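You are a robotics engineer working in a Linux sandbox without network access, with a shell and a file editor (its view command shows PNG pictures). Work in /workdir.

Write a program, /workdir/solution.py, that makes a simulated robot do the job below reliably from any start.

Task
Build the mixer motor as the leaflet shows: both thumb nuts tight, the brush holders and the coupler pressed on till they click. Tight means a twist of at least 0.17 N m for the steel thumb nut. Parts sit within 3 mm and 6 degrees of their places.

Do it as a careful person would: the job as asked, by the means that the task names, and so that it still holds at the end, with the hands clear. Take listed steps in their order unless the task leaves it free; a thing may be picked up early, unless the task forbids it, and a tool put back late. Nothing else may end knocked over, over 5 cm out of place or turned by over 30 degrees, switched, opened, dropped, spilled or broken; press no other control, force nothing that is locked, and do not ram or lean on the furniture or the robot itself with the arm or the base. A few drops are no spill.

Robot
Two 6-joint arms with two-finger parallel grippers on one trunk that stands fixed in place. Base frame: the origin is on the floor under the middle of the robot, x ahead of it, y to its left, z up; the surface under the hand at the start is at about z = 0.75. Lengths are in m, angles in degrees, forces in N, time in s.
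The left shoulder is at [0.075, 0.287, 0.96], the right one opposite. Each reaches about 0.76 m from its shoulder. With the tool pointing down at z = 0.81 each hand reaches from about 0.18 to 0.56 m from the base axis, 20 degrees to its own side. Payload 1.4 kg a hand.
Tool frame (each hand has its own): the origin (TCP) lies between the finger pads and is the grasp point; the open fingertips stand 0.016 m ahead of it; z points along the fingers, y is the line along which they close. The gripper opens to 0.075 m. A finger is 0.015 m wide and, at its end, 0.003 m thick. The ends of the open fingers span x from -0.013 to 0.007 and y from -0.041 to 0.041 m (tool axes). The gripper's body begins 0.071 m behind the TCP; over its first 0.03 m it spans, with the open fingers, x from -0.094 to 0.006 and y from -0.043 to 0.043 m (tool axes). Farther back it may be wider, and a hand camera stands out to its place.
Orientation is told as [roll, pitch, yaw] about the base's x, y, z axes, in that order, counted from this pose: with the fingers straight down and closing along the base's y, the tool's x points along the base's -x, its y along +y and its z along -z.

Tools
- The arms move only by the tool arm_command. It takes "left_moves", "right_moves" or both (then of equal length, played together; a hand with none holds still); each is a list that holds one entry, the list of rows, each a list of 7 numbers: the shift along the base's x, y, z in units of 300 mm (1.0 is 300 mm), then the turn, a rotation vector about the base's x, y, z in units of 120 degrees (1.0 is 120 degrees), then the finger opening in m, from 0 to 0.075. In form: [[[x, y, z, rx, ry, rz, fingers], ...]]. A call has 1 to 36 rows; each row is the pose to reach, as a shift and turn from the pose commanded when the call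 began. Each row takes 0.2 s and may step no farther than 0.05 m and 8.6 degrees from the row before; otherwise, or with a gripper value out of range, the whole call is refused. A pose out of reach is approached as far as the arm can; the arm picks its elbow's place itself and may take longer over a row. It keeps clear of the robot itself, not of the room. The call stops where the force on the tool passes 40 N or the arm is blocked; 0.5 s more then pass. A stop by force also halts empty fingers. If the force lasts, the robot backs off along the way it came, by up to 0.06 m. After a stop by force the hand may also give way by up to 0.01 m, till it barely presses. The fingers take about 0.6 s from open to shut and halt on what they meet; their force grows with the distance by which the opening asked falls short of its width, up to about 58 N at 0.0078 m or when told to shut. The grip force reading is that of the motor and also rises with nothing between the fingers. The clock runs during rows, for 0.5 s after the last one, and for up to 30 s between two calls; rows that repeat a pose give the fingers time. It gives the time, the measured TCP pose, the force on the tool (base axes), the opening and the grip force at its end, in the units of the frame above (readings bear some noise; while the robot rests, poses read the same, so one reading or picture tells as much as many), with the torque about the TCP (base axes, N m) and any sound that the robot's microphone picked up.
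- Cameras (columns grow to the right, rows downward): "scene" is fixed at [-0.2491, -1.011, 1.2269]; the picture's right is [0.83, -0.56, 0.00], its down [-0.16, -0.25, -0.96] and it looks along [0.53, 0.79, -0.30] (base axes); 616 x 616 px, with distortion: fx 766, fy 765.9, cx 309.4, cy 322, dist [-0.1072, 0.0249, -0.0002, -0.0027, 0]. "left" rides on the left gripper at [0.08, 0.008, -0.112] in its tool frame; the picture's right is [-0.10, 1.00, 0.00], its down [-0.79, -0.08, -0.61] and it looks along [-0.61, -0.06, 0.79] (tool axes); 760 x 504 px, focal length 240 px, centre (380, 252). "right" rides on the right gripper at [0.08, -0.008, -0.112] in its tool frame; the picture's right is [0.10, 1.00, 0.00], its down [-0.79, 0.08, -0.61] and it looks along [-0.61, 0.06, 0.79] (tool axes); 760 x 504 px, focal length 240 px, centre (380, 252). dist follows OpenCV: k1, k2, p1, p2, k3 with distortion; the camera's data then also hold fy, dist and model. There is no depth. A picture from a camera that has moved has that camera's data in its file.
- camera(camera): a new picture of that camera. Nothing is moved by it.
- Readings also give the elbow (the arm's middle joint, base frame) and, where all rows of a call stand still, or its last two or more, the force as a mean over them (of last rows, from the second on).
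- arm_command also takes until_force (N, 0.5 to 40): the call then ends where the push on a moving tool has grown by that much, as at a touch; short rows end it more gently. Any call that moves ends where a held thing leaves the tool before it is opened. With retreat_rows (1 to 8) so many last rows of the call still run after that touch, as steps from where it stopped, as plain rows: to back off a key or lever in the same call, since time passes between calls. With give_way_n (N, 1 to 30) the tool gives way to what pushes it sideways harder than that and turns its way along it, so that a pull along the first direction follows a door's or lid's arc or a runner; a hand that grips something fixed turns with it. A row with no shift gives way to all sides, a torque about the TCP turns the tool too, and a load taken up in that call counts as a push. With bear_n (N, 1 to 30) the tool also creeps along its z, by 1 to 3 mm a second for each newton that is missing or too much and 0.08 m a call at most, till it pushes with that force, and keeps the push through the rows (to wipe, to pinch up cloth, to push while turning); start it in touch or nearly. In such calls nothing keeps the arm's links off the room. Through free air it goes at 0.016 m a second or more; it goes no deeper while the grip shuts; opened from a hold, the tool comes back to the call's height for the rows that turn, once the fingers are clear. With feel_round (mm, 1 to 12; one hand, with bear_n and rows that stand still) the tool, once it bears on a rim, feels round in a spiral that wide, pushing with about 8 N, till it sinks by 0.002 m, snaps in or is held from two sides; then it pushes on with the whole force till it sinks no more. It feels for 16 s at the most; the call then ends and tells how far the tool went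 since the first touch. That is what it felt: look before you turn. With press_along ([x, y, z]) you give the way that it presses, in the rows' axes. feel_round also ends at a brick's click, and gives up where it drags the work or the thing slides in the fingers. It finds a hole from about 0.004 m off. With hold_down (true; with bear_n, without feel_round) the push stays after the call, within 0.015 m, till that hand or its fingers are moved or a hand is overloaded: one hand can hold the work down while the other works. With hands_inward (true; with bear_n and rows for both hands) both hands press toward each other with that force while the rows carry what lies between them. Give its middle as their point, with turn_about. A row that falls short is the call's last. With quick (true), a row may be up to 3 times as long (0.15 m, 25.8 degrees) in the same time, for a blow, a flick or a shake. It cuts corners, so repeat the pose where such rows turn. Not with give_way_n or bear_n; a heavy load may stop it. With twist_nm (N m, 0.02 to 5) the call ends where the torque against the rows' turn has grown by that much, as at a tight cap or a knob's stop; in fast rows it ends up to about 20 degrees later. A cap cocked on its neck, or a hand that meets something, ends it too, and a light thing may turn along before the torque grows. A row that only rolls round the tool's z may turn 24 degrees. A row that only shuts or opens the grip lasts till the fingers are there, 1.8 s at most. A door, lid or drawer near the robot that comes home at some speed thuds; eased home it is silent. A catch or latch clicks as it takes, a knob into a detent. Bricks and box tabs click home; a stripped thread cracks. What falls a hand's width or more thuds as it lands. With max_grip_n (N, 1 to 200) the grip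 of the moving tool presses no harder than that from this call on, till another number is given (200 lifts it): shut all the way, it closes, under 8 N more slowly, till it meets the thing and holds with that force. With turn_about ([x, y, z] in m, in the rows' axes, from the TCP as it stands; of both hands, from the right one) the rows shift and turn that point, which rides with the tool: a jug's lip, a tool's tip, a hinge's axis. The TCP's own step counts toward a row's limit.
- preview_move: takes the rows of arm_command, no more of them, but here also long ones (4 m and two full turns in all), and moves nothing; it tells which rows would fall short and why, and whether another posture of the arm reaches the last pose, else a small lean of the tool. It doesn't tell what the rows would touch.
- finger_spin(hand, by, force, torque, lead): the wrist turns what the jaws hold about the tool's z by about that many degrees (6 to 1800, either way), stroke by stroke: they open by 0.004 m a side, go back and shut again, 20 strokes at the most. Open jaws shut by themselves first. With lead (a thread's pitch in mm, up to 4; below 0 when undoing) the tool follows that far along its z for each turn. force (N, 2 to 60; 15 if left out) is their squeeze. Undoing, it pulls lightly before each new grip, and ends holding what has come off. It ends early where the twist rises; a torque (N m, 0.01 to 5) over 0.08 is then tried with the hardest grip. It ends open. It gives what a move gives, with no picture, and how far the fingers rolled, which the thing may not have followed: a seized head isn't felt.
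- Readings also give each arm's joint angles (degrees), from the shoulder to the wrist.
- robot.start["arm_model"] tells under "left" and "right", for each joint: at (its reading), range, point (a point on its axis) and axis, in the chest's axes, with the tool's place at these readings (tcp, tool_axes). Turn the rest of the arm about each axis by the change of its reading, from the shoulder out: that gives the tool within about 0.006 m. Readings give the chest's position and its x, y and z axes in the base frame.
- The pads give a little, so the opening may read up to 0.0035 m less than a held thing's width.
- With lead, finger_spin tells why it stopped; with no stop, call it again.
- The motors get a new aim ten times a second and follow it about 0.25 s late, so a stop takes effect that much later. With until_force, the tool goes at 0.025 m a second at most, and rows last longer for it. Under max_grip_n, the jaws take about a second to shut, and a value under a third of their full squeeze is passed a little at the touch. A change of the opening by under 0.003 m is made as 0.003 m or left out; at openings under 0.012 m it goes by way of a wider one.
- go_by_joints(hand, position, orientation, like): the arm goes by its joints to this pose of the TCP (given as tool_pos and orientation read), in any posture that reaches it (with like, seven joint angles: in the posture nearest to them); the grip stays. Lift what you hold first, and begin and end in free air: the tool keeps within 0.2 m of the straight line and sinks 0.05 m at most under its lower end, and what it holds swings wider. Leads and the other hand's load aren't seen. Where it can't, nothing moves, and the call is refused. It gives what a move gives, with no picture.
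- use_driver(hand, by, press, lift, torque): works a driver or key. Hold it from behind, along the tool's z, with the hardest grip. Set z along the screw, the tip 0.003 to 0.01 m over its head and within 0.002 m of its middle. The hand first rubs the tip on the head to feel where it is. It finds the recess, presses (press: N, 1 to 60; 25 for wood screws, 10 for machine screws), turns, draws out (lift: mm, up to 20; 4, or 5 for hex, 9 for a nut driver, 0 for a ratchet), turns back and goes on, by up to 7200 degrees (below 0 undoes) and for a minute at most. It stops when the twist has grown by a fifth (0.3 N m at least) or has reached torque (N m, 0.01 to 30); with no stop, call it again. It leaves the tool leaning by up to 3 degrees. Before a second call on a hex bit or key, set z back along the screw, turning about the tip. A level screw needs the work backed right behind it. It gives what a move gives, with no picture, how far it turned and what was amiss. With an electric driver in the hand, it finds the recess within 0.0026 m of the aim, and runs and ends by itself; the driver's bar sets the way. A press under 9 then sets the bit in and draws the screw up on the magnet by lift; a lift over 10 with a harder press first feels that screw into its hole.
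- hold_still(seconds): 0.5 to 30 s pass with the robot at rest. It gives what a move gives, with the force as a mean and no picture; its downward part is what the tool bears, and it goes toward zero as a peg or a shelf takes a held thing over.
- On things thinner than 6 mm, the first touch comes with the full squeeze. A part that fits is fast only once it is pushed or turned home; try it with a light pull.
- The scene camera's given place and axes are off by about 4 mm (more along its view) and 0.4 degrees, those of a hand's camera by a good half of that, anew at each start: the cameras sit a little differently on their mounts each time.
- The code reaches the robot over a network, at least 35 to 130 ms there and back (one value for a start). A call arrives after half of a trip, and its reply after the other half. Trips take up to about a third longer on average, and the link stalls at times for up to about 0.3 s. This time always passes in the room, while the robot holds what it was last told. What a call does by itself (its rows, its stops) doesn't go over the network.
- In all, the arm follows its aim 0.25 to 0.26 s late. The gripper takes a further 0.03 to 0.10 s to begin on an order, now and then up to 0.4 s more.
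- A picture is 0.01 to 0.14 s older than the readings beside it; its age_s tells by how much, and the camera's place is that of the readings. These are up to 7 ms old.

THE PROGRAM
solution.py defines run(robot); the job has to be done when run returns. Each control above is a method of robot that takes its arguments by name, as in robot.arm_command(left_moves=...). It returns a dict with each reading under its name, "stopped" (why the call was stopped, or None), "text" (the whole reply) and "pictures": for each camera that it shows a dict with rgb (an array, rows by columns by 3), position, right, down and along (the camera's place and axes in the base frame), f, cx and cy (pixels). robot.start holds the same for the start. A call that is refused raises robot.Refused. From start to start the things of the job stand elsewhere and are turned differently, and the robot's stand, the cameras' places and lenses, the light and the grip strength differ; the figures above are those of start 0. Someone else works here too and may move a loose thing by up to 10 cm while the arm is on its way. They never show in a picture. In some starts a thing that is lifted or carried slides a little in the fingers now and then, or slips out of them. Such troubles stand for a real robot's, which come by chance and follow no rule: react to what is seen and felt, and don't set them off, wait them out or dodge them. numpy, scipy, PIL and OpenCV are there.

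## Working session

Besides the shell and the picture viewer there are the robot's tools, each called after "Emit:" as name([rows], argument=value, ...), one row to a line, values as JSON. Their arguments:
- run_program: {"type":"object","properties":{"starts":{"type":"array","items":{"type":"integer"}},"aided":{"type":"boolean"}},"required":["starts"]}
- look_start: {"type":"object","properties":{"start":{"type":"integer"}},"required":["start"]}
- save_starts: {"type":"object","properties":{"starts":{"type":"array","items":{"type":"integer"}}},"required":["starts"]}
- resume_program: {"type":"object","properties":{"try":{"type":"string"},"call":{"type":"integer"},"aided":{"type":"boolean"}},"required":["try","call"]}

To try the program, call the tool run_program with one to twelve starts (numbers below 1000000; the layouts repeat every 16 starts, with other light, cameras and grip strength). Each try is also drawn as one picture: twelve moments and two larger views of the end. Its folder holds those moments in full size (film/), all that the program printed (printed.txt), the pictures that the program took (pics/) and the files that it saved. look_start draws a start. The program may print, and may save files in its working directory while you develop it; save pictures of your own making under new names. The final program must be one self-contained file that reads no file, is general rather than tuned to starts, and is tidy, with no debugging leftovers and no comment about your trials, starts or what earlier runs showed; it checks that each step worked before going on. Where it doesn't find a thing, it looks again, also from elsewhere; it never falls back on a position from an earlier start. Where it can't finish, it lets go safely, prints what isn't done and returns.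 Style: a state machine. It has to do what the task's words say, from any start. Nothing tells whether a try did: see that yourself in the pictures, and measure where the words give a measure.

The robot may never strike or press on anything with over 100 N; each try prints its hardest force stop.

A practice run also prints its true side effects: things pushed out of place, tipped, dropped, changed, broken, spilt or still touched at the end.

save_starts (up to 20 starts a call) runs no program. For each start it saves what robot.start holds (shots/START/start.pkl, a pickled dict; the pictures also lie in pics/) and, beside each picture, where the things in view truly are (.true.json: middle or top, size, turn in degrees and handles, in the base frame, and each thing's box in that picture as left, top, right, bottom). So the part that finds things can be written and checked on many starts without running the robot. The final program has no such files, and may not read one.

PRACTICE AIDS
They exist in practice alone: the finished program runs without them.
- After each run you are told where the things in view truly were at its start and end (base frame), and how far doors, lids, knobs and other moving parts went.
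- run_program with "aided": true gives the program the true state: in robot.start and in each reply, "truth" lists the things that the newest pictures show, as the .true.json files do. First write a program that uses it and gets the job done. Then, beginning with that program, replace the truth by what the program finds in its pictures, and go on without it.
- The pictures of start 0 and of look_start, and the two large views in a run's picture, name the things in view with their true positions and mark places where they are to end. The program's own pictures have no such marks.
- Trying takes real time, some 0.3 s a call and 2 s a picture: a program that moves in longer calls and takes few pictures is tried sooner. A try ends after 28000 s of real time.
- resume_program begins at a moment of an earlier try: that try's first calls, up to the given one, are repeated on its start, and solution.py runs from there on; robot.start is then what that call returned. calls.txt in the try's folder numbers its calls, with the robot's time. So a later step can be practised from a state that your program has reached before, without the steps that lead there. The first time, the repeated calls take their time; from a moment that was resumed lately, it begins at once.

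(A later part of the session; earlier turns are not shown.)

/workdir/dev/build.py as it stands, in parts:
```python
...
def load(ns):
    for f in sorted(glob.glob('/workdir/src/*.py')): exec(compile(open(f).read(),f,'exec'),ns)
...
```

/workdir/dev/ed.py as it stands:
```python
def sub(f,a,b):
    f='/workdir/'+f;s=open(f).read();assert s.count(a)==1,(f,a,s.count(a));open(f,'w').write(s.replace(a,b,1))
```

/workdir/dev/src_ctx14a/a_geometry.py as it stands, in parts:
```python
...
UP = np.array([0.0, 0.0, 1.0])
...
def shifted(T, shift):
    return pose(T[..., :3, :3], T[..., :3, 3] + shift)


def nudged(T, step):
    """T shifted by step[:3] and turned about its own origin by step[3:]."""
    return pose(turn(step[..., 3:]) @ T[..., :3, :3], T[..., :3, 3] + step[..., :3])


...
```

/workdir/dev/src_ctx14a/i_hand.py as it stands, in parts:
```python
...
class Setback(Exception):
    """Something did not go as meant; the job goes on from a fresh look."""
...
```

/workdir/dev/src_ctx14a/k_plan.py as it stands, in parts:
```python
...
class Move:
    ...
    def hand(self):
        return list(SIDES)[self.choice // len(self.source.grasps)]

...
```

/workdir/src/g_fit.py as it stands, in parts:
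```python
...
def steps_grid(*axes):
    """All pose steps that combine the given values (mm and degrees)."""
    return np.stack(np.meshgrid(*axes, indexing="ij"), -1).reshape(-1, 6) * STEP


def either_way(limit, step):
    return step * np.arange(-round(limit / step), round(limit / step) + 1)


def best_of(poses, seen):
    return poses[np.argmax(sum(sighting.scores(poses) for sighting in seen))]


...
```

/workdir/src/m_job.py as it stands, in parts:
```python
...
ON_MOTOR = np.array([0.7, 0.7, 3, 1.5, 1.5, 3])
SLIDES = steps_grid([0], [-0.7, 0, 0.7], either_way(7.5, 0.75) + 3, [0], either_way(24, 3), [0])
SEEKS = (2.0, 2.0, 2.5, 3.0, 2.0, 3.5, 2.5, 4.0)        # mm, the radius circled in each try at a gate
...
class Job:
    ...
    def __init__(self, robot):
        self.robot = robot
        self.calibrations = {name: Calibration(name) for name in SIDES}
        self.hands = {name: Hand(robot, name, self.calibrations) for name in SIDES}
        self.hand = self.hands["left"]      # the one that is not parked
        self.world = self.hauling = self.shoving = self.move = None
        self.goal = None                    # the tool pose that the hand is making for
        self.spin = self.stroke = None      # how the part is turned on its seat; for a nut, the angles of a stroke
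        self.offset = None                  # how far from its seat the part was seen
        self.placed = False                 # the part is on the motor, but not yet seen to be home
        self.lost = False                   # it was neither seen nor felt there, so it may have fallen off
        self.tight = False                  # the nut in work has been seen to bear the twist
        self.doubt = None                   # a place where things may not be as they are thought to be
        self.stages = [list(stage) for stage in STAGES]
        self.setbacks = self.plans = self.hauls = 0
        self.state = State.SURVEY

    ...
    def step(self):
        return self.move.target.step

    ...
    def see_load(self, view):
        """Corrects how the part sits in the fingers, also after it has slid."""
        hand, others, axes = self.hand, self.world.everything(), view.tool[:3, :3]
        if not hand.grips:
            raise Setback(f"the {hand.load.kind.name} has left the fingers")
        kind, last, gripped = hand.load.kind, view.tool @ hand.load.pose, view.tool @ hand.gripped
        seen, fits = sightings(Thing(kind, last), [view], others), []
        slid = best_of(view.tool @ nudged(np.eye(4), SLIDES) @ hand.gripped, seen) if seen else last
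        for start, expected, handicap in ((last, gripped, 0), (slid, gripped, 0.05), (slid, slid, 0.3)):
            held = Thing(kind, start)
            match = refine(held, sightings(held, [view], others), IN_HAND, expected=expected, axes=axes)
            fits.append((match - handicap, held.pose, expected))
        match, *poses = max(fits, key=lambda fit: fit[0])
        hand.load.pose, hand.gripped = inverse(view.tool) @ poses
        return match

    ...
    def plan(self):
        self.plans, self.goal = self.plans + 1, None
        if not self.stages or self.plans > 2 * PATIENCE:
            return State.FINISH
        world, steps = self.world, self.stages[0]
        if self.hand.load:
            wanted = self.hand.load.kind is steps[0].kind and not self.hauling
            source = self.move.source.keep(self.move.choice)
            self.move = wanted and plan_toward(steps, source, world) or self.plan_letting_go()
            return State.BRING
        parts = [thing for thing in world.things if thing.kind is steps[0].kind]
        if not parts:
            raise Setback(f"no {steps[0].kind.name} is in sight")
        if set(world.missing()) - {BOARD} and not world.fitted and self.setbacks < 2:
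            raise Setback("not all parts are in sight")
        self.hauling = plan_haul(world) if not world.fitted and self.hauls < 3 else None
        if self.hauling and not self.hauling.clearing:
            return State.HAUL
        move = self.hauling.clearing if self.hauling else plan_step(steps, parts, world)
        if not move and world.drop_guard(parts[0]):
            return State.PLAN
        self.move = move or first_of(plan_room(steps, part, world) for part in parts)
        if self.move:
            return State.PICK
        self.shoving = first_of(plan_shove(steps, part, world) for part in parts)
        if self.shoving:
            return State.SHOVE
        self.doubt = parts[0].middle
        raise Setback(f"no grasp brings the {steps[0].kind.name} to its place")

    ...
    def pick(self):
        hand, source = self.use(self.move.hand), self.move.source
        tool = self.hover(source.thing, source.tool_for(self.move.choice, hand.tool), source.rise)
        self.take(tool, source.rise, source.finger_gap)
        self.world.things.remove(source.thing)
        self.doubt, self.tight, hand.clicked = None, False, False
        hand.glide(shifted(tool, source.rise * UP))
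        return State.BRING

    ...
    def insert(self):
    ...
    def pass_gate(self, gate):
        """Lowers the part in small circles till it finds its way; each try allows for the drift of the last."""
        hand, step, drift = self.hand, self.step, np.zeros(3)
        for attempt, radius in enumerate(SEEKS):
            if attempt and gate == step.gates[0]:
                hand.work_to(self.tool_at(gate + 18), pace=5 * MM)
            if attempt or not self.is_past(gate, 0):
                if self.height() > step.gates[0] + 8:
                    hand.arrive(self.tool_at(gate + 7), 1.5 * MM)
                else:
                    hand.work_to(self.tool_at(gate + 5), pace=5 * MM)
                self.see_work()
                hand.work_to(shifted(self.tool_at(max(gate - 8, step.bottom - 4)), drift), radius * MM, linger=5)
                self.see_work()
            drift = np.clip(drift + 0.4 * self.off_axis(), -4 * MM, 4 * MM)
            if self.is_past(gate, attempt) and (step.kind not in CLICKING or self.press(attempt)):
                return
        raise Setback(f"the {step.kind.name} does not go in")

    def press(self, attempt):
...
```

```bash
cd /workdir && cat src/k_plan.py; cat dev/cfg.py; cat dev/harness.py | head -150
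```

```text
# ---------------------------------------------------------------- choosing grasps

@dataclass(frozen=True)
class Pinch:
    """A way to hold a part, in mm: the point on its axis that is gripped, and how far ahead of the TCP that lies."""
    height: float
    depth: float
    width: float
    turn: float = 0         # 0: the fingers close along the part's y; 90: along its x
    steepest: float = 90    # degrees by which the tool may be pitched against the part's axis
    cost: float = 0
    aside: float = 0        # the point lies this far off the axis, along the part's y
    tip: float = 0          # the part is gripped as it lies when turned by this about its y
    slack: float = 3        # by how much the fingers may be too high or too low


def across(*values, **options):
    """Both pinches that close along the part's x as it lies."""
    return [Pinch(*values, turn=turn, **options) for turn in (90, -90)]


def by_faces(height, depth=10, steepest=24):
    """The pinches along the axis of a round part that lies on its side."""
    return across(height / 2, depth, height, tip=90, steepest=steepest, cost=1)


PINCHES = {
    FRAME: across(24, 11, 20, steepest=48, aside=SOCKET_Y),
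    BEARING: [Pinch(8, 13, 26, slack=1.2), Pinch(6, 12.5, 26, cost=1.5, slack=1.5), *by_faces(10)],
    HOLDER: [Pinch(17, 11, 15.6, turn=90, steepest=32), Pinch(16, 12, 30, cost=1),
             *across(11.5, 11, 23, steepest=44, tip=90), Pinch(15, 13, 30, tip=180, steepest=56, cost=1),
             Pinch(16, 13, 15.6, turn=90, steepest=66, cost=3)],
    BRASS: [Pinch(29, 8, 14, slack=4), Pinch(21, 12, 14, cost=1), Pinch(21, 14.5, 14, cost=2, slack=2),
            *by_faces(38, 13, 44)],
    STATOR: [Pinch(17, 4, 56, steepest=44, slack=4)],
    ARMATURE: [Pinch(100, 0, 8, slack=20), Pinch(90, 6, 8, cost=1, slack=20),
               *(Pinch(45, 5, 34, turn, steepest=36, cost=1, tip=90) for turn in (0, 180))],
    BLUE: [Pinch(13, 9, 14), Pinch(11, 12, 14, cost=1), Pinch(11, 14.5, 14, cost=2, slack=2), *by_faces(20, 13, 44)],
    BRIDGE: [Pinch(5, 13, 38, steepest=44, slack=1.5), Pinch(6.5, 13, 38, steepest=44, cost=1, slack=1.5)],
    NUT: [Pinch(9.5, 11, 25, slack=1.5), Pinch(6, 13, 25, tip=180, steepest=56, cost=1, slack=2), *by_faces(14)],
    FAN: [Pinch(11, 10, 54, steepest=44)],
    COUPLER: [Pinch(10, 10, 30), Pinch(8, 10, 30, tip=180, steepest=56, cost=1), *by_faces(18)],
}
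PICK_GAP, RELEASE_GAP = 9 * MM, 5 * MM      # between an open finger and the part
REGRASP_COST = 4.0


@dataclass(eq=False)
class Grasp:
    pinch: Pinch
    pitch: float

    @property
    def width(self):
        return self.pinch.width * MM

    @cached_property
    def tool(self):
        """The tool's pose in the part's axes."""
        pinch = self.pinch
        R = about("y", -pinch.tip) @ tool_axes(pinch.turn, self.pitch)
        return pose(R, ([0, pinch.aside, pinch.height] - R @ [0.5, 0, pinch.depth]) * MM)


@lru_cache(maxsize=None)
def grasps_of(kind):
    pitches = np.r_[either_way(56, 4), -90, -78, -66, 66, 78, 90]
    return [Grasp(pinch, pitch) for pinch in PINCHES[kind] for pitch in pitches if abs(pitch) <= pinch.steepest]


def symmetries(kind, T):
    """The turns that leave the part, lying as at T, as it is."""
    if kind.period:
        yaws = np.arange(0, 360, kind.period)
    elif abs(T[2, 2]) > 0.999:
        yaws = np.arange(0, 360, 15)
    else:
        yaws = angle(T[2, 1], T[2, 0]) + np.array([0, 180])
    turns = pose(about("z", yaws))
    flipped = pose(about("y", 180), 2 * kind.middle)
    return np.vstack([turns, turns @ flipped]) if kind.reversible and abs(T[2, 2]) < 0.9 else turns


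def shortfall(value, least, ample):
    """A cost that is 0 from ample on, 2 at least, and endless under that."""
    return np.where(value < least, np.inf, 2 * np.clip((ample - value) / (ample - least), 0, 1) ** 2)


@lru_cache(maxsize=None)
def bulk_at(opening_mm):
    return Bulk(min(opening_mm * MM, WIDEST))


def reach_cost(arm, tools, rise):
    low, high = (arm.rough_joints(shifted(tools, lift * UP)) for lift in (0, rise))
    return shortfall(np.minimum(joint_room(low), joint_room(high) + 1.5), 5, 16) + 0.1 * (low[..., 5] / 90) ** 2


def likeness(tools, other):
    """Whether tool poses lie within 3 cm and 30 degrees of another."""
    cosine = ((tools[:, :3, :3] * other[:3, :3]).sum((1, 2)) - 1) / 2
    return (length(tools[:, :3, 3] - other[:3, 3]) < 0.03) & (cosine > np.cos(np.radians(30)))


class Placement:
    """One pose of a part, and what each grasp of each hand costs there."""

    step = None     # the leaflet's step whose seat this is

    def __init__(self, thing, world, cloud, rise, finger_gap, least_room):
        self.thing, self.cloud, self.rise, self.finger_gap, self.least_room = thing, cloud, rise, finger_gap, least_room
        self.grasps, tools, bulk = grasps_of(thing.kind), self.tools, bulk_at(40)
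        tilt = np.degrees(np.arccos(np.clip(-tools[..., 2, 2], -1, 1)))
        upright = tilt < 60
        tools = tools[upright]
        cost = (((tilt / 28) ** 2 + [grasp.pinch.cost / 2 for grasp in self.grasps])[upright]
                + shortfall(bulk.height(tools), 0, 1.5 * MM) + shortfall(bulk.height(tools, 0), 3 * MM, 12 * MM))
        cost += sum(REGRASP_COST * likeness(tools, other) for other in world.shunned)
        self.costs = np.full((len(SIDES),) + tilt.shape, np.inf)        # for each hand, symmetry and grasp
        self.costs[:, upright] = [cost + reach_cost(world.arms[hand], tools, rise) for hand in SIDES]
        self.checked = False

    @property
    def tools(self):
        turned = self.thing.pose @ symmetries(self.thing.kind, self.thing.pose)
        return turned[:, None] @ np.array([grasp.tool for grasp in grasps_of(self.thing.kind)])

    @property
    def best(self):
        """The cost of each choice of hand and grasp."""
        return self.costs.min(1).ravel()

    def check(self):
        """Adds the cost of what is in the way."""
        tools = self.tools
        for pinch in PINCHES[self.thing.kind] if not self.checked else ():
            open_ = np.isfinite(self.costs).any(0) & [grasp.pinch == pinch for grasp in self.grasps]
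            if open_.any():
                room = np.minimum(*(bulk_at(round(pinch.width + 2 * spare / MM)).clearance(tools[open_], self.cloud)
                                    for spare in (0, self.finger_gap)))
                self.costs[:, open_] += shortfall(room, self.least_room, self.least_room + 9 * MM)
        self.checked = True
        return self

    def keep(self, choice):
        """Leaves only one hand and grasp, as the part is held so already."""
        hand, grasp = divmod(choice, len(self.grasps))
        self.costs[:], self.costs[hand, :, grasp] = np.inf, self.costs[hand, :, grasp].copy()
        return self

    def tool_for(self, choice, near):
        """The best tool pose for this hand and grasp; of much the same ones, that with the least turn from near."""
        hand, grasp = divmod(choice, len(self.grasps))
        tools, costs = self.tools[:, grasp], self.costs[hand, :, grasp]
        return tools[np.argmin(costs + 0.15 * length(gap(near, tools)[:, 3:]))]


@dataclass
class Move:
    """One carry: from where the thing is to a stop on the bench or to its seat."""
    source: Placement
    target: Placement
    choice: int
    cost: float

    @property
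    def hand(self):
        return list(SIDES)[self.choice // len(self.source.grasps)]

    @property
    def grasp(self):
        return self.source.grasps[self.choice % len(self.source.grasps)]


def plan_move(source, goals, stops=list):
    """The first carry of the cheapest way to one of the goals. stops() gives the places for changing the grasp."""
    stops = lru_cache(stops)
    source.check()
    while True:
        cost, way = cheapest_way(source, goals, [])
        if cost > REGRASP_COST + 1:
            cost, way = cheapest_way(source, goals, stops())
        if not np.isfinite(cost):
            return None
        if all(placement.checked for placement in way):
            return Move(source, way[0], int(np.argmin(source.best + way[0].best)), cost)
        for placement in way:
            placement.check()


def cheapest_way(source, goals, stops):
    """The cost and the placements of the best way to a goal. Each stop is a pair: as put down, and as taken up."""
    at_goal = np.array([goal.best for goal in goals])
    onward, ways = at_goal.min(0), [[goals[i]] for i in at_goal.argmin(0)]      # for a part held by each choice
    if stops:
        put, taken = (np.array([placement.best for placement in column]) for column in zip(*stops))
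        for _ in range(4):
            leaving = taken + onward
            arriving = put + REGRASP_COST + leaving.min(1)[:, None]
            ways = [[*stops[i], *ways[leaving[i].argmin()]] if arriving[i, choice] < onward[choice] else ways[choice]
                    for choice, i in enumerate(arriving.argmin(0))]
            onward = np.minimum(onward, arriving.min(0))
    total = source.best + onward
    return total.min(), ways[total.argmin()]


def on_bench(thing, world, cloud, finger_gap=PICK_GAP, least_room=3 * MM):
    """The hand hovers over its grasp so that it clears the thing, to look at it."""
    return Placement(thing, world, cloud, min(thing.skin[:, 2].max() - BENCH, 0.038) + 0.016, finger_gap, least_room)


def ways_to_take(thing, world):
    """The thing where it lies: with the fingers well open, then for a tight spot."""
    cloud = world.cloud(thing)
    yield on_bench(thing, world, cloud)
    yield on_bench(thing, world, cloud, 4 * MM, 0.5 * MM)


def askew(kind, rest):
    """A rest tipped by five degrees more: let go like that, the thing rights itself."""
    low = [(kind.shape.skin @ about("y", tip)[2]).min() / MM for tip in (rest.tip, rest.tip + 5)]
    return Rest(rest.tip + 5, rest.lift + low[0] - low[1])


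def stops_for(thing, world, reserved=()):
    """Where the thing may be put down, lying as it does or nearer upright. The armature is only laid on its side."""
    kind, cloud, stops = thing.kind, world.cloud(thing), []
    rests = [rest for rest in kind.rests if rest.tip <= thing.rest.tip and rest.spin in (0, thing.rest.spin)]
    rests = kind.rests[1:] if kind is ARMATURE else rests
    for spot, rest in product(world.free_spots(thing, reserved), rests):
        def placements(lying, period):
            return [on_bench(Thing(kind, kind.resting(lying, yaw, spot), rest), world, cloud, least_room=5 * MM)
                    for yaw in range(0, period, 30)]

        settled = placements(rest, 360 if rest.on_side else kind.period or 30)
        stops += zip(settled, settled)
        if rest.tip < thing.rest.tip:
            stops += zip(placements(askew(kind, rest), 360), cycle(settled))
    return stops


def plan_aside(source, world, reserved=()):
    """A carry that takes a thing to a free place, away from the reserved spots."""
    goals = [put for put, taken in stops_for(source.thing, world, reserved) if put is taken]
    return plan_move(source, goals) if goals else None


def clear_away(thing, world, reserved):
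    return first_of(plan_aside(source, world, reserved) for source in ways_to_take(thing, world))


def first_of(options):
    return next(filter(None, options), None)
def hook(job,R): return R.t>2600
# dev harness: logs, checkpoints, truth comparison. solution.py stub: from harness import run
import sys,os,time,re,glob,traceback,io; sys.path.insert(0,'/workdir/dev')
os.environ['OMP_NUM_THREADS']='1';os.environ['OPENBLAS_NUM_THREADS']='1'
import lib,build,pickle; build.load(globals())
TROUBLES=(Setback,)
np.set_printoptions(suppress=True,precision=2,linewidth=200);cv2.setNumThreads(1)
NAMES={'motor frame':FRAME,'ball bearing':BEARING,'long brass pillar':BRASS,'short blue pillar':BLUE,'stator':STATOR,'armature':ARMATURE,'bearing bridge':BRIDGE,'cooling fan':FAN,'brush holder':HOLDER,'steel thumb nut':NUT,'black coupler':COUPLER,'peg board':BOARD}
STD=('left_','right_','chest','t:')
Rest.__repr__=lambda r:'(%g,%g)'%(r.tip,r.lift)
class Proxy:
    def __init__(s,robot): s.r=robot;s.start=robot.start;s.Refused=robot.Refused;s.n=0;s.truth={};s.t=0;s.job=None;s.last=None;s.log=[];s.lens=[]
    def __getattr__(s,name):
        def call(**k):
            r=getattr(s.r,name)(**k);s.n+=1;s.last=r;s.t=r.get('t',s.t)
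            if r.get('truth'): s.truth=r['truth']
            if name=='camera' and s.job and os.environ.get('LENS'):
                h=s.job.hands[k['camera']];p=r['pictures'][h.name];s.lens.append((s.n,h.name,h.read,pose(np.c_[p['right'],p['down'],p['along']],p['position']),h.width,h.force,h.load is not None))
            extra=[l for l in r['text'].split('\n') if l.strip() and not l.startswith(STD)]
            if name!='camera' and (r.get('stopped') or name!='arm_command' or any('joints allow' not in l for l in extra)): print('   #%d'%s.n,name,{a:b for a,b in k.items() if 'moves' not in a},r.get('stopped'),[l[:400] for l in extra if 'joints allow' not in l])
            return r
        return call
def ident(o):
    if isinstance(o,Proxy): return 'robot'
    if isinstance(o,Kind) and o in KINDS: return 'K%d'%KINDS.index(o)
    if isinstance(o,Step):
        for i,st in enumerate(STAGES):
            if o in st: return 'S%d,%d'%(i,st.index(o))
class P(pickle.Pickler):
    def persistent_id(s,o): return ident(o)
def load_job(f,robot):
    class U(pickle.Unpickler):
        def persistent_load(s,i): return robot if i=='robot' else KINDS[int(i[1:])] if i[0]=='K' else STAGES[int(i[1:].split(',')[0])][int(i.split(',')[1])]
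        def find_class(s,m,n): return globals()[n] if m in('harness','__main__','off') else super().find_class(m,n)
    j=U(open(f,'rb')).load()
    for t in (j.world.everything()+j.world.fitted if j.world else [])+([j.move.source.thing,j.move.target.thing] if j.move else []):
        if isinstance(t.rest,tuple): t.rest=Rest(*t.rest)
    return j
def truth_in_frame(R,kinds=None):
    f=[t for t in R.truth if t['name']=='motor frame']
    if not f: return 'no frame in view'
    f=f[0];F=pose(about('z',f['yaw']),[*f['centre'][:2],.75]);out=[]
    for t in R.truth:
        p=carry(inverse(F),np.array(t['centre']))*1e3
        if t is not f and abs(p[0])<62 and abs(p[1])<45 and (kinds is None or NAMES.get(t['name']) in kinds): out.append('%s (%.1f %.1f z0 %.1f) t%s y%d'%(t['name'].split()[-1],p[0],p[1],p[2]-t['size'][2]*500,t['tilt'],wrap(t['yaw']-f['yaw'])))
    return 'frame %s %s t%s: '%(f['centre'][:2],f['yaw'],f['tilt'])+'; '.join(out)
def wrapm(cls,name,after):
    f=getattr(cls,name)
    def g(self,*a,**k):
        b=after(self,None,a,k,None,True);r=f(self,*a,**k);after(self,r,a,k,b,False);return r
    setattr(cls,name,g)
def install(R):
    def send(h,r,a,k,b,pre):
        if pre: return (h.command.copy(),h.read.copy())
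        R.log.append(dict(n=R.n,t=R.t,hand=h.name,c0=b[0],r0=b[1],rows=np.array(a[0][-3:]),c=h.command,r=h.read,F=h.force,w=h.width,load=h.load.kind.name if h.load else None,state=R.job.state.name))
        if R.job.state.name=='TIGHTEN' and len(a[0])==4 and np.allclose(a[0][0],a[0][3]): print('   #%d twist %.2f lag %.1f'%(R.n,h.twist,np.degrees(gap(h.read,h.command)[5])))
    wrapm(Hand,'send',send)
    def feel(h,r,a,k,b,pre):
        if not pre: print('   #%d work'%R.n,a[1:],'at',(inverse(R.job.world.motor.pose)@h.held.pose)[:3,3]*1e3 if h.load else h.tool[2,3]*1e3-750,'miss',gap(h.tool,a[0])/STEP,'F',h.force)
    wrapm(Hand,'work_to',feel)
    def arr(h,r,a,k,b,pre):
        if not pre: print('   #%d arrive miss'%R.n,gap(h.tool,a[0])/STEP)
    wrapm(Hand,'arrive',arr)
    def fing(h,r,a,k,b,pre):
        if not pre and R.job.state.name!='TIGHTEN': print('   #%d fingers %.1f -> %.1f'%(R.n,a[0]*1e3,h.width*1e3),R.last[h.name+'_finger_force'])
    wrapm(Hand,'set_fingers',fing)
    def look(h,v,a,k,b,pre):
        if pre: return R.n
        if R.n>b+1: print('   #%d UNSETTLED look'%R.n,R.n-b)
        v.n=R.n;R.view=v;os.makedirs('v',exist_ok=True)
        pickle.dump(dict(png=cv2.imencode('.png',v.rgb)[1],f=v.focal,hand=v.hand,joints=v.joints,opening=v.opening,cal=h.calibration.values,truth=R.truth,state=R.job.state.name),open('v/%04d.pkl'%R.n,'wb'))
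    wrapm(Hand,'look',look)
    def load(j,r,a,k,b,pre):
        if pre: return j.hand.load.pose.copy()
        H=j.hand.held;tr=[t for t in R.truth if NAMES.get(t['name']) is H.kind];e=min([(np.array(t['centre'])-H.middle)*1e3 for t in tr],key=length) if tr else None
        print('   #%d load match %.2f'%(R.n,r),'shift',gap(b,j.hand.load.pose)/STEP,'truth-est',e)
    wrapm(Job,'see_load',load)
    def mot(j,r,a,k,b,pre):
        if pre: return j.world.motor.pose.copy()
        tr=[t for t in R.truth if t['name']=='motor frame'];print('   #%d motor match %.2f'%(R.n,r),'shift',gap(b,j.world.motor.pose)/STEP,'part at',j.hand.load and (inverse(j.world.motor.pose)@j.hand.held.pose)[:3,3]*1e3,j.hand.load and truth_in_frame(R,[j.hand.load.kind]).split(':')[-1])
    wrapm(Job,'see_motor',mot)
    def fitd(j,r,a,k,b,pre):
        if not pre: print('   #%d FITTED'%R.n,j.step.kind.name,len(a[0]),'match %.2f'%r,j.offset is not None and j.offset*1e3,truth_in_frame(R,[j.step.kind]).split(':')[-1])
    wrapm(Job,'see_placed',fitd)
    def push(h,r,a,k,b,pre):
        if not pre: print('   #%d push'%R.n,a[2],'at',(inverse(R.job.world.motor.pose)@h.held.pose)[:3,3]*1e3,'miss',gap(h.tool,a[0])/STEP,'F',h.force)
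    wrapm(Hand,'push',push)
    def take(j,r,a,k,b,pre):
        if pre: return
        H=j.hand.held;tr=[t for t in R.truth if NAMES.get(t['name']) is H.kind];e=min([(np.array(t['centre'])-H.middle)*1e3 for t in tr],key=length) if tr else None
        print('   #%d TAKEN miss'%R.n,gap(j.hand.tool,a[0])/STEP,'truth-est',e)
    wrapm(Job,'take',take)
    sa=globals()['see_again']
    def see(thing,view,others,reaches,least):
        b=thing.pose.copy();m=sa(thing,view,others,reaches,least)
        if thing is not R.job.world.motor:
            tr=[t for t in R.truth if NAMES.get(t['name']) is thing.kind];e=min([(np.array(t['centre'])-thing.middle)*1e3 for t in tr],key=length) if tr else None
            print('   #%d SEEN'%R.n,thing.kind.name,'match %.2f'%m,'shift',gap(b,thing.pose)/STEP,'truth-est',e)
        return m
    globals()['see_again']=see
    def upd(w,r,a,k,b,pre):
        if pre: return list(w.things)
        print('   #%d UPDATE lost'%R.n,[(t.kind.name,t.middle) for t in b if t not in w.things],'found',[(t.kind.name,t.middle,t.rest) for t in w.things if t not in b],'missing',[k.name for k in w.missing()])
        print('      truth',[(t['name'],t['centre'],t['tilt']) for t in R.truth if t['name'] in NAMES and t['centre'][2]<.83 and min(length(u.middle-t['centre']) for u in w.everything())>.005 and length((w.motor.middle-t['centre'])[:2])>.045])
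    wrapm(World,'update',upd)
def show(job,R,tag='',kinds=None,look=True):
    h=job.hand;F=h.force;txt=[l[:300] for l in h.text.split('\n') if l.strip() and not l.startswith(STD) and 'joints allow' not in l]
    if look: h.look()
    p=carry(inverse(job.world.motor.pose),h.held.pose[:3,3] if h.load else h.tool[:3,3])*1e3
    print('#%d %s'%(R.n,tag),'est',p,'cmd-read',gap(h.read,h.command)/STEP,'F',F,'w %.1f'%(h.width*1e3),truth_in_frame(R,kinds))
def run(robot):
    out=sys.stdout;sys.stdout=open('out.txt','w',buffering=1);R=Proxy(robot);cfg={}
    exec(open('/workdir/dev/cfg.py').read(),globals(),cfg);globals().update(cfg)
    start=int(os.getcwd().split('start')[-1].split('_')[0].split('/')[0]);job=None
    if robot.start.get('t',0)>0 or 't' not in robot.start:
        f=cfg['RESUME'];f=f[start] if isinstance(f,dict) else f;later=f[2:];f=glob.glob('/workdir/runs/%s_start%d/ck/%04d_*'%(f[0],start,f[1]));f=max(f,key=os.path.getmtime);job=load_job(f,R);R.n=int(os.path.basename(f).split('_')[0]);print('resumed',f)
        if later:
            R.n=later[0]
            for h in job.hands.values(): h.note(robot.start);h.forget_command()
    else: job=Job(R)
    R.job=job;install(R);os.makedirs('ck',exist_ok=True);t0=time.time()
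    try:
        while job.state is not State.END:
            st=job.state;m=job.move
            with open('ck/%04d_%s.pkl'%(R.n,st.name),'wb') as f: P(f).dump(job)
            print('== #%d %s t=%.0f real=%.0f cpu=%.0f'%(R.n,st.name,R.t,time.time()-t0,time.process_time()),'%s %s pitch %d pinch %d cost %.1f %s -> %s'%(m.source.thing.kind.name,m.hand,m.grasp.pitch,PINCHES[m.source.thing.kind].index(m.grasp.pinch),m.cost,(m.source.thing.middle,m.source.thing.rest),job.step.seat if job.step else (m.target.thing.middle,m.target.thing.rest)) if st is State.PICK else '')
            if cfg.get('hook') and cfg['hook'](job,R): break
            job.advance()
            if st.name in('RELEASE','HAUL') and R.truth: print('   TRUTH',truth_in_frame(R,[job.step.kind] if job.move and job.step else []))
            if os.path.exists('/workdir/STOP') or os.path.exists('STOP'): break
    except Exception: traceback.print_exc(file=sys.stdout);print(traceback.format_exc()[-600:],file=out)
    pickle.dump(R.log,open('moves.pkl','wb'));pickle.dump(R.lens,open('lens.pkl','wb'));print('end',job.state,'left',sum(map(len,job.stages)),'t',R.t,'calls',R.n,'real',round(time.time()-t0),'MB',__import__('resource').getrusage(0).ru_maxrss//1024,file=out)
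```

```bash
cd /workdir && cat dev/t34.py; timeout 500 python3 dev/t34.py 2>&1 | tail -40
```

```text
from off import *
import re
for d in sorted(glob.glob('/workdir/runs/0[2-4]*_start*')):
    if not os.path.exists(d+'/out.txt') or d.split('/')[-1]<'026': continue
    part=''
    for l in open(d+'/out.txt'):
        if ' PICK ' in l and l.startswith('=='): part=' '.join(l.split()[6:]).split(' pinch')[0]
        if l.startswith('=='): st=l.split()[2]
        m=re.match(r'\s+#(\d+) load match (\S+) shift \[([^\]]+)\] truth-est (.*)',l)
        if not m: continue
        s=np.array([float(x) for x in m[3].split()]);e=np.array([float(x) for x in m[4].strip('[] \n').split()]) if '[' in m[4] else np.zeros(3)
        if abs(s[4])>5 or length(s[:3])>3.5 :
            tr=[t for t in pickle.load(open(d+'/v/%04d.pkl'%int(m[1]),'rb'))['truth'] or [] if t['name'] in NAMES and part.startswith(NAMES[t['name']].name)]
            tr=max(tr,key=lambda t:t['centre'][2]) if tr else None
            print(d.split('/')[-1],m[1],st,part,'match',m[2],'shift',s[[0,2,4]],'err',e,'true tilt',tr and tr['tilt'])
026_start32 84 SET_DOWN brass pillar right pitch 0 turn 0 cost 0.0 -> (array([ 0.37, -0.22, 0.77]), (0, 0)) match 0.66 shift [-1.81  4.36 -0.21] err [-0.91  1.87  3.57] true tilt 0
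026_start33 414 FIT brass pillar right pitch 24 turn 0 cost 2.1 -> (-40, 0, 14) match 0.77 shift [-0.76  3.52  3.86] err [-3.21 -2.05  2.25] true tilt 1
026_start33 986 FIT coupler left pitch -12 turn 0 cost 1.4 -> (0, 0, 129) match 0.74 shift [ -3.98   0.78 -12.11] err [0.87 0.2  0.3 ] true tilt 0
026_start34 622 FIT coupler left pitch 0 turn 0 cost 0.6 -> (0, 0, 129) match 0.76 shift [ 1.7  -4.49 -4.51] err [ 1.34  3.09 -4.63] true tilt 0
026_start38 165 FIT bearing left pitch 40 turn 0 cost 6.0 -> (0, 0, 19) match 0.80 shift [ 6.44  7.78 19.41] err [-2.46 -0.98  9.93] true tilt 1
026_start38 387 FIT armature right pitch 16 turn 0 cost 0.8 -> (0, 0, 18) match 0.54 shift [3.86 2.19 4.27] err [-1.53  0.83  1.84] true tilt 0
026_start38 738 FIT fan left pitch 24 turn 0 cost 1.5 -> (0, 0, 110) match 0.56 shift [-1.54  4.26  4.2 ] err [-0.9   4.26  2.65] true tilt 1
026_start38 761 FIT coupler left pitch -12 turn 0 cost 1.2 -> (0, 0, 129) match 0.74 shift [ -4.91   0.45 -16.16] err [-0.53 -0.91  2.36] true tilt 0
026_start39 103 SET_DOWN brush holder right pitch -44 turn 0 cost 12.4 -> (array([ 0.3 , -0.43, 0.76]), (0, 0)) match 0.62 shift [ 3.07 -6.07  0.05] err [ 1.36 -0.83  0.75] true tilt 8
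026_start39 561 FIT thumb nut right pitch 0 turn 0 cost 5.4 -> (40, 0, 99.6) match 0.70 shift [-1.41  7.36 -0.49] err [ 1.43 -0.5   2.38] true tilt 1
028_start40 233 INSERT bearing right pitch 8 match 0.44 shift [-5.89  5.74 -4.11] err [-0.86 -3.7   4.88] true tilt 1
028_start41 342 INSERT blue pillar left pitch 0 match 0.70 shift [-3.11  7.4  -0.25] err [-3.45  0.9   3.86] true tilt 1
028_start43 804 INSERT coupler left pitch 12 match 0.75 shift [-1.17 -0.26 -8.39] err [ 0.53  0.16 -2.47] true tilt 1
028_start45 295 INSERT brass pillar left pitch 0 match 0.48 shift [-5.69  4.52  0.02] err [0.86 3.28 4.88] true tilt 0
028_start45 756 INSERT coupler left pitch 0 match 0.64 shift [ 1.8  -3.24 -4.26] err [ 1.29  0.3  -2.98] true tilt 0
029_start48 151 INSERT bearing right pitch -12 match 0.53 shift [ -1.34   6.43 -11.85] err [ 0.68 -1.48  3.32] true tilt 3
029_start48 190 SET_DOWN brush holder right pitch -44 match 0.55 shift [ 1.66 -2.24  7.56] err [ 0.87  0.78 -2.77] true tilt 5
029_start50 490 INSERT blue pillar right pitch 16 match 0.66 shift [-4.44  8.22  7.85] err [-2.95 -7.23  7.02] true tilt 0
029_start53 839 INSERT thumb nut left pitch 4 match 0.63 shift [-2.83  5.56 -4.97] err [-1.4   1.05  3.23] true tilt 3
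032_start77 372 INSERT brass pillar left pitch 0 match 0.35 shift [ 1.67  1.78 -5.12] err [ -0.54  -2.9  -10.36] true tilt 0
032_start77 400 INSERT brass pillar left pitch 0 match 0.26 shift [-1.38  7.73  2.78] err [-0.64 -0.61 -1.49] true tilt 0
043_start115 812 INSERT coupler left pitch -8 match 0.40 shift [ -7.58   0.89 -23.8 ] err [-0.36 -2.7   1.7 ] true tilt 0
044_start119 124 PLAN  match 0.15 shift [ 1.46 -1.73  9.12] err [ 1.52 -1.48 -0.75] true tilt None
```

```bash
cd /workdir && cp -r src dev/src_ctx15a && cat dev/ed.py && python3 - <<'E'
import sys; sys.path.insert(0,'dev')
from ed import sub
f='src/m_job.py'
sub(f,"SLIDES = steps_grid([0], [-0.7, 0, 0.7], either_way(7.5, 0.75) + 3, [0], either_way(24, 3), [0])",
"SLIDES = steps_grid([0], [-0.7, 0, 0.7], either_way(7.5, 0.75) + 3, [0], [0], [0])[:, :3]       # in the tool's axes")
sub(f,"""        slid = best_of(view.tool @ nudged(np.eye(4), SLIDES) @ hand.gripped, seen) if seen else last
""","""        slides = np.vstack([SLIDES @ axes.T, SLIDES[:, 2:] * -UP])      # along the fingers, or straight down
        slid = best_of(shifted(gripped, slides), seen) if seen else last
""")
sub(f,"""        self.setbacks = self.plans = self.hauls = 0
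""","""        self.misfits = 0                    # how often the part did not go in as it is held now
        self.setbacks = self.plans = self.hauls = 0
""")
sub(f,"""            wanted = self.hand.load.kind is steps[0].kind and not self.hauling
""","""            kind = self.hand.load.kind
            wanted = kind is steps[0].kind and not self.hauling and self.misfits < (4 if kind is ARMATURE else 2)
""")
sub(f,"""        self.doubt, self.tight, hand.clicked = None, False, False
""","""        self.doubt, self.misfits, self.tight, hand.clicked = None, 0, False, False
""")
sub(f,"""        raise Setback(f"the {step.kind.name} does not go in")
""","""        self.misfits += 1
        raise Setback(f"the {step.kind.name} does not go in")
""")
sub('src/g_fit.py',"x","x") if False else None
E
cat dev/build.py; grep -n "def shifted" -A6 src/a_geometry.py; awk 'length>120{print FILENAME": "FNR": "length}' src/*.py
```

```text
def sub(f,a,b):
    f='/workdir/'+f;s=open(f).read();assert s.count(a)==1,(f,a,s.count(a));open(f,'w').write(s.replace(a,b,1))
import glob,sys
def source(): return ''.join(open(f).read() for f in sorted(glob.glob('/workdir/src/*.py')))
def load(ns):
    for f in sorted(glob.glob('/workdir/src/*.py')): exec(compile(open(f).read(),f,'exec'),ns)
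if __name__=='__main__': open('/workdir/solution.py','w').write(source())
60:def shifted(T, shift):
61-    return pose(T[..., :3, :3], T[..., :3, 3] + shift)
62-
63-
64-def nudged(T, step):
65-    """T shifted by step[:3] and turned about its own origin by step[3:]."""
66-    return pose(turn(step[..., 3:]) @ T[..., :3, :3], T[..., :3, 3] + step[..., :3])
src/h_find.py: 139: 121
```

```bash
cd /workdir && cat src/a_geometry.py src/j_world.py; sed -n 1,12p dev/cfg_flip.py; cat dev/stub.py
```

```text
"""Builds the mixer motor as its leaflet shows.

The hand cameras look round the bench, which calibrates the arms and finds the parts by their edges. A state machine
(Job) then takes the parts to their seats one by one, and checks each of them by sight, feel or sound.
"""
import re
from copy import copy
from dataclasses import dataclass, replace
from enum import Enum, auto
from functools import cached_property, lru_cache
from itertools import cycle, islice, product

import cv2
import numpy as np
from scipy import sparse
from scipy.sparse.csgraph import connected_components
from scipy.spatial import ConvexHull, cKDTree
from scipy.spatial.transform import Rotation

MM = 1e-3
UP = np.array([0.0, 0.0, 1.0])
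BENCH = 0.75
STEP = np.array([MM, MM, MM, np.radians(1), np.radians(1), np.radians(1)])      # a pose step in mm and degrees


# ---------------------------------------------------------------- geometry

def pose(rotation=np.eye(3), position=(0, 0, 0)):
    T = np.zeros(np.broadcast_shapes(np.shape(rotation)[:-2], np.shape(position)[:-1]) + (4, 4))
    T[..., :3, :3], T[..., :3, 3], T[..., 3, 3] = rotation, position, 1
    return T


def turn(vector):
    return Rotation.from_rotvec(vector).as_matrix()


def turn_vector(rotation):
    return Rotation.from_matrix(rotation).as_rotvec()


def about(axis, degrees):
    c, s = np.cos(np.radians(degrees)), np.sin(np.radians(degrees))
    i, j = (("xyz".index(axis) + k) % 3 for k in (1, 2))
    R = np.tile(np.eye(3), np.shape(degrees) + (1, 1))
    R[..., i, i], R[..., i, j], R[..., j, i], R[..., j, j] = c, -s, s, c
    return R


def inverse(T):
    return np.linalg.inv(T)


def carry(T, points):
    """Points given in T's axes, in the axes that T is given in. With many T, one set of points for each."""
    origin = T[:3, 3] if T.ndim == 2 else T[..., None, :3, 3]
    return np.asarray(points) @ np.swapaxes(T[..., :3, :3], -1, -2) + origin


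def shifted(T, shift):
    return pose(T[..., :3, :3], T[..., :3, 3] + shift)


def nudged(T, step):
    """T shifted by step[:3] and turned about its own origin by step[3:]."""
    return pose(turn(step[..., 3:]) @ T[..., :3, :3], T[..., :3, 3] + step[..., :3])


def gap(A, B):
    """The step that nudges A to B."""
    turning = turn_vector(B[..., :3, :3] @ np.swapaxes(A[..., :3, :3], -1, -2))
    return np.concatenate([B[..., :3, 3] - A[..., :3, 3], turning], -1)


def heading(T):
    return angle(T[..., 1, 0], T[..., 0, 0])


def angle(y, x):
    return np.degrees(np.arctan2(y, x))


def wrap(degrees, period=360):
    return (degrees + period / 2) % period - period / 2


def length(v):
    return np.linalg.norm(v, axis=-1)


def unit(v):
    return v / np.maximum(length(v), 1e-12)[..., None]


def half_spaces(points):
    """Rows [n, d] of the convex hull of points: n.p + d < 0 inside."""
    return np.unique(ConvexHull(points).equations.round(7), axis=0)


# ---------------------------------------------------------------- the room as the robot knows it

FAR = 0.03      # clearances are measured up to this
WRIST = box_corners(-84, -4, 40, -280, -200)


def robot_cloud():
    """Points on the robot's own shelf, arm bases and mast, with the distance that it keeps from them."""
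    shelf = [(x, y, 0.858) for x in spaced(0.08, 0.172, 0.02) for y in spaced(-0.445, 0.445, 0.012)]
    front = [(0.172, y, z) for z in (0.797, 0.812, 0.827, 0.842) for y in spaced(-0.445, 0.445, 0.012)]
    posts = [(*spot, z) for at in ((0.06, 0.3), (0.06, -0.3), (0, 0))
             for spot in ring(0.05, 10, at) for z in spaced(0.86, 1.1, 0.025)]
    return np.array(shelf + front + posts)


def leaning_plane(spots):
    """x = a + b * y + c * height of the leaflet's face, and the spots on it."""
    terms = np.c_[np.ones(len(spots)), spots[:, 1], spots[:, 2] - BENCH]
    samples = np.random.default_rng(0).integers(len(spots), size=(300, 3))
    planes = (np.linalg.pinv(terms[samples]) @ spots[samples, :1])[..., 0]
    on_plane = np.abs(planes @ terms.T - spots[:, 0]) < 4 * MM
    on_plane = on_plane[np.argmax(on_plane.sum(1) * (np.abs(planes[:, 1]) < 0.6) * (np.abs(planes[:, 2]) < 1))]
    return np.linalg.lstsq(terms[on_plane], spots[on_plane, 0], rcond=None)[0], on_plane


def clutter_clouds(spots, things):
    """Points on whatever else stands on the bench, and on a guard line that carries on the leaflet's foot."""
    skins = np.vstack([thing.skin for thing in things])
    spots = spots[((spots > [0.2, -0.8, BENCH + 0.012]) & (spots < [0.95, 0.8, BENCH + 0.4])).all(1)]
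    spots = spots[cKDTree(skins[:, :2]).query(spots[:, :2])[0] > 0.02]
    clouds, guard = [robot_cloud()], np.zeros((0, 3))
    if len(spots) > 40:
        (a, b, c), on_plane = leaning_plane(spots)
        low, high = np.percentile(spots[on_plane, 1], [1, 99]) + [-0.04, 0.04]
        y, z = (grid.ravel() for grid in np.meshgrid(spaced(low, high, 0.012), spaced(0, 0.35, 0.012)))
        clouds.append(np.c_[a + b * y + c * z, y, BENCH + z])
        y, z = (grid.ravel() for grid in np.meshgrid(spaced(-0.6, 0.6, 0.015), spaced(0, 0.11, 0.015)))
        guard = np.c_[a + b * y + 0.02, y, BENCH + z][(y > high) | (z < 0.03)]
        spots = spots[~on_plane & (spots[:, 0] < a + b * spots[:, 1] + 0.06)]
    backed = cKDTree(spots).query(spots, 3)[0][:, -1] < 0.03
    clouds += [spaced(spot * [1, 1, 0] + BENCH * UP, spot, 0.012) for spot in spots[backed]]
    return np.vstack(clouds), guard


class Bulk:
    """The gripper, with what it holds, as convex pieces in the tool's axes."""

    def __init__(self, opening, load=None):
        pieces = gripper_pieces(opening) + CAMERA + [WRIST] + ([load.skin] if load else [])
        solids = gripper_solids(round(opening / MM))
        solids = solids + [half_spaces(piece) for piece in pieces[len(solids):]]
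        self.planes = np.vstack(solids).astype(np.float32)
        self.firsts = np.cumsum([0] + [len(planes) for planes in solids[:-1]])
        self.corners = np.vstack(pieces)
        self.box = self.corners.min(0) - FAR, self.corners.max(0) + FAR

    def clearance(self, tools, cloud):
        """For each tool pose, the distance to the nearest point of the cloud."""
        corners, result = carry(tools, self.corners), np.full(len(tools), FAR)
        cloud = cloud[((cloud > corners.min((0, 1)) - FAR) & (cloud < corners.max((0, 1)) + FAR)).all(1)]
        for i, T in enumerate(tools):
            local = (cloud - T[:3, 3]) @ T[:3, :3]
            local = local[((local > self.box[0]) & (local < self.box[1])).all(1)].astype(np.float32)
            if len(local):
                outside = np.maximum.reduceat(self.planes[:, :3] @ local.T + self.planes[:, 3:], self.firsts)
                result[i] = min(result[i], outside.min())
        return result

    def height(self, tools, behind=np.inf):
        """How far the lowest corner is above the bench; only those with the tool's z under behind count."""
        return (tools[..., 2, :3] @ self.corners[self.corners[:, 2] < behind].T).min(-1) + tools[..., 2, 3] - BENCH


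class World:
    """The loose parts, the motor as far as it is built, and what else is in the way."""

    def __init__(self, things, spots, arms):
        self.arms = arms        # each hand's calibration
        self.shunned = []       # tool poses at which something has gone wrong
        self.things = [thing for thing in things if thing.kind is not FRAME]
        self.motor = next(thing for thing in things if thing.kind is FRAME)
        self.fitted = []        # things with their poses in the frame's axes
        self.clutter, self.guard = clutter_clouds(spots, things)
        ground = np.vstack([thing.skin[:, :2] for thing in things])
        self.area, self.outline = bounds(ground), half_spaces(ground)

    def inland(self, spots):
        """How far spots lie within the stretch that is surely bench, as things lay on it."""
        return -(spots @ self.outline[:, :2].T + self.outline[:, 2]).max(-1)

    def is_near(self, thing):
        """Whether a part may have been moved or have rolled this far. What lies beyond belongs to other work."""
        return self.inland(thing.middle[:2]) > -0.14

    def everything(self, *without):
        return [thing for thing in self.things + [self.motor] if thing not in without]

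    def cloud(self, *without):
        return np.vstack([thing.skin for thing in self.everything(*without)] + [self.clutter, self.guard])

    def drop_guard(self, thing):
        """Gives up the guard line near a thing that cannot be had otherwise. Tells whether any of it was there."""
        near = length(self.guard[:, :2] - thing.middle[:2]) < 0.14
        self.guard = self.guard[~near]
        return near.any()

    def add_fitted(self, part):
        self.fitted.append(part)
        shape = Shape(2.5).join(FRAME.shape, np.eye(4))
        for part in self.fitted:
            shape.join(part.kind.shape, part.pose)
        self.motor.kind = Kind("motor", shape, STUD_TOP, period=180)

    def missing(self, in_work=()):
        """The kind of each thing whose place is not known."""
        return lacking([thing.kind for thing in self.things + self.fitted] + [FRAME, *in_work])

    def update(self, views, area, in_work, least):
        """Forgets the things in the area that are not where they were, and looks there for the missing ones."""
        for thing in (thing for thing in self.everything() if within(thing.middle, area)):
            others, before = self.everything(thing), thing.pose
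            near = [view for view in views if length(view.eye - thing.middle) < 0.32]
            if len(sightings(thing, near, others)) > 1 and relocate(thing, near, others) < (FAINT + least) / 2:
                thing.pose = before
                if thing is self.motor:
                    self.find_motor(views, area)
                else:
                    self.things.remove(thing)
        for thing in search(self.missing(in_work), views, self.everything(), area, True, least, self.is_near):
            self.things.append(thing)
            self.clutter = self.clutter[length(self.clutter[:, :2] - thing.middle[:2]) > thing.kind.radius + 0.005]

    def find_motor(self, views, area):
        for frame in search([FRAME], views, [], area):
            yaw = heading(self.motor.pose) + wrap(heading(frame.pose) - heading(self.motor.pose), 180)
            self.motor.pose = FRAME.resting(frame.rest, yaw, frame.middle[:2])

    def free_spots(self, thing, reserved, count=24):
        """Well-spread places on the bench with the most room for the thing and the fingers."""
        spots = spots_in(self.area, 0.012)
        spots = spots[self.inland(spots) > thing.kind.radius - 0.01]
        room = cKDTree(np.vstack([self.cloud(thing)[:, :2], *reserved])).query(spots)[0]
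        room = np.minimum(room - max(thing.kind.radius + 0.006, 0.032), 0.032) - 0.005 * np.abs(spots[:, 1])
        chosen = []
        while len(chosen) < count and room.max() > 0:
            chosen.append(spots[np.argmax(room)])
            room[length(spots - chosen[-1]) < 0.05] = 0
        return chosen


def spots_in(area, step):
    return np.stack(np.meshgrid(*(spaced(a, b, step) for a, b in np.transpose(area))), -1).reshape(-1, 2)


def raised(hand, q, height):
    """A posture near q with the tool at least this high, drawn in as far as the reach demands."""
    T = chain(hand, q)[0]
    inward = -about("z", q[0])[:, 0] * np.arange(0, 0.3, 0.01)[:, None]
    position = T[:3, 3] + max(0, height - T[2, 3]) * UP + inward
    eased = tool_axes(q[0], np.clip(q[3], 5, 35), q[4] / 2) @ about("z", -q[5])
    postures = joints_for(hand, np.stack([pose(R, position) for R in (T[:3, :3], eased)], 1).reshape(-1, 4, 4))
    detour = np.add.outer(length(inward), [0, 0.04]).ravel()
    return postures[np.argmin(detour + 0.1 * np.maximum(5 - joint_room(postures), 0))]


def route(arm, start, end, cloud, bulk):
    """Postures by which the arm gets from one posture to another with room to spare, going no higher than it must."""
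    hand, heights = arm.hand, (0.83, 0.87, 0.91, 0.95, 1.0)
    plans = [[]] + [[raised(hand, start, z), raised(hand, end, z)] for z in heights]
    plans += [[raised(hand, start, a), raised(hand, (start + end) / 2, 1.02), raised(hand, end, b)]
              for a in heights[::2] for b in heights[::2]]
    best = -np.inf, None
    for plan in plans:
        postures = [start] + plan + [end]
        tools = arm.tool_at(np.vstack([start] + [swing(hand, a, b, 0.015) for a, b in zip(postures, postures[1:])]))
        room = np.minimum(bulk.clearance(tools, cloud), bulk.height(tools))
        gone = np.r_[0, np.cumsum(length(np.diff(tools[:, :3, 3], axis=0)))]
        needed = np.minimum(0.024, np.minimum(room[0] + 0.15 * gone, room[-1] + 0.15 * (gone[-1] - gone)))
        best = max(best, ((room - needed).min(), postures[1:]), key=lambda pair: pair[0])
        if best[0] > -2 * MM:
            break
    if best[0] < -0.016:
        raise Setback(f"the {hand} hand has no free way")
    return best[1]
def hook(job,R):
    if job.state is not State.PLAN: return False
    W=job.world;log=[]
    for k,step in ((COUPLER,STAGES[-1][0]),(NUT,STAGES[7][0]),(NUT,STAGES[7][1])):
        t=next(t for t in W.things if t.kind is k and not hasattr(t,'done'))
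        t.rest=k.rests[2];t.pose=k.resting(t.rest,0,t.middle[:2])
        for _ in range(4):
            job.move=plan_step([step],[t],W)
            if not job.move or job.step: break
            try:
                job.state=State.PICK;job.pick();job.state=State.BRING;job.bring();job.state=State.SET_DOWN;job.set_down()
            except Setback as e:
import sys; sys.path.insert(0,'/workdir/dev')
from harness import run
```

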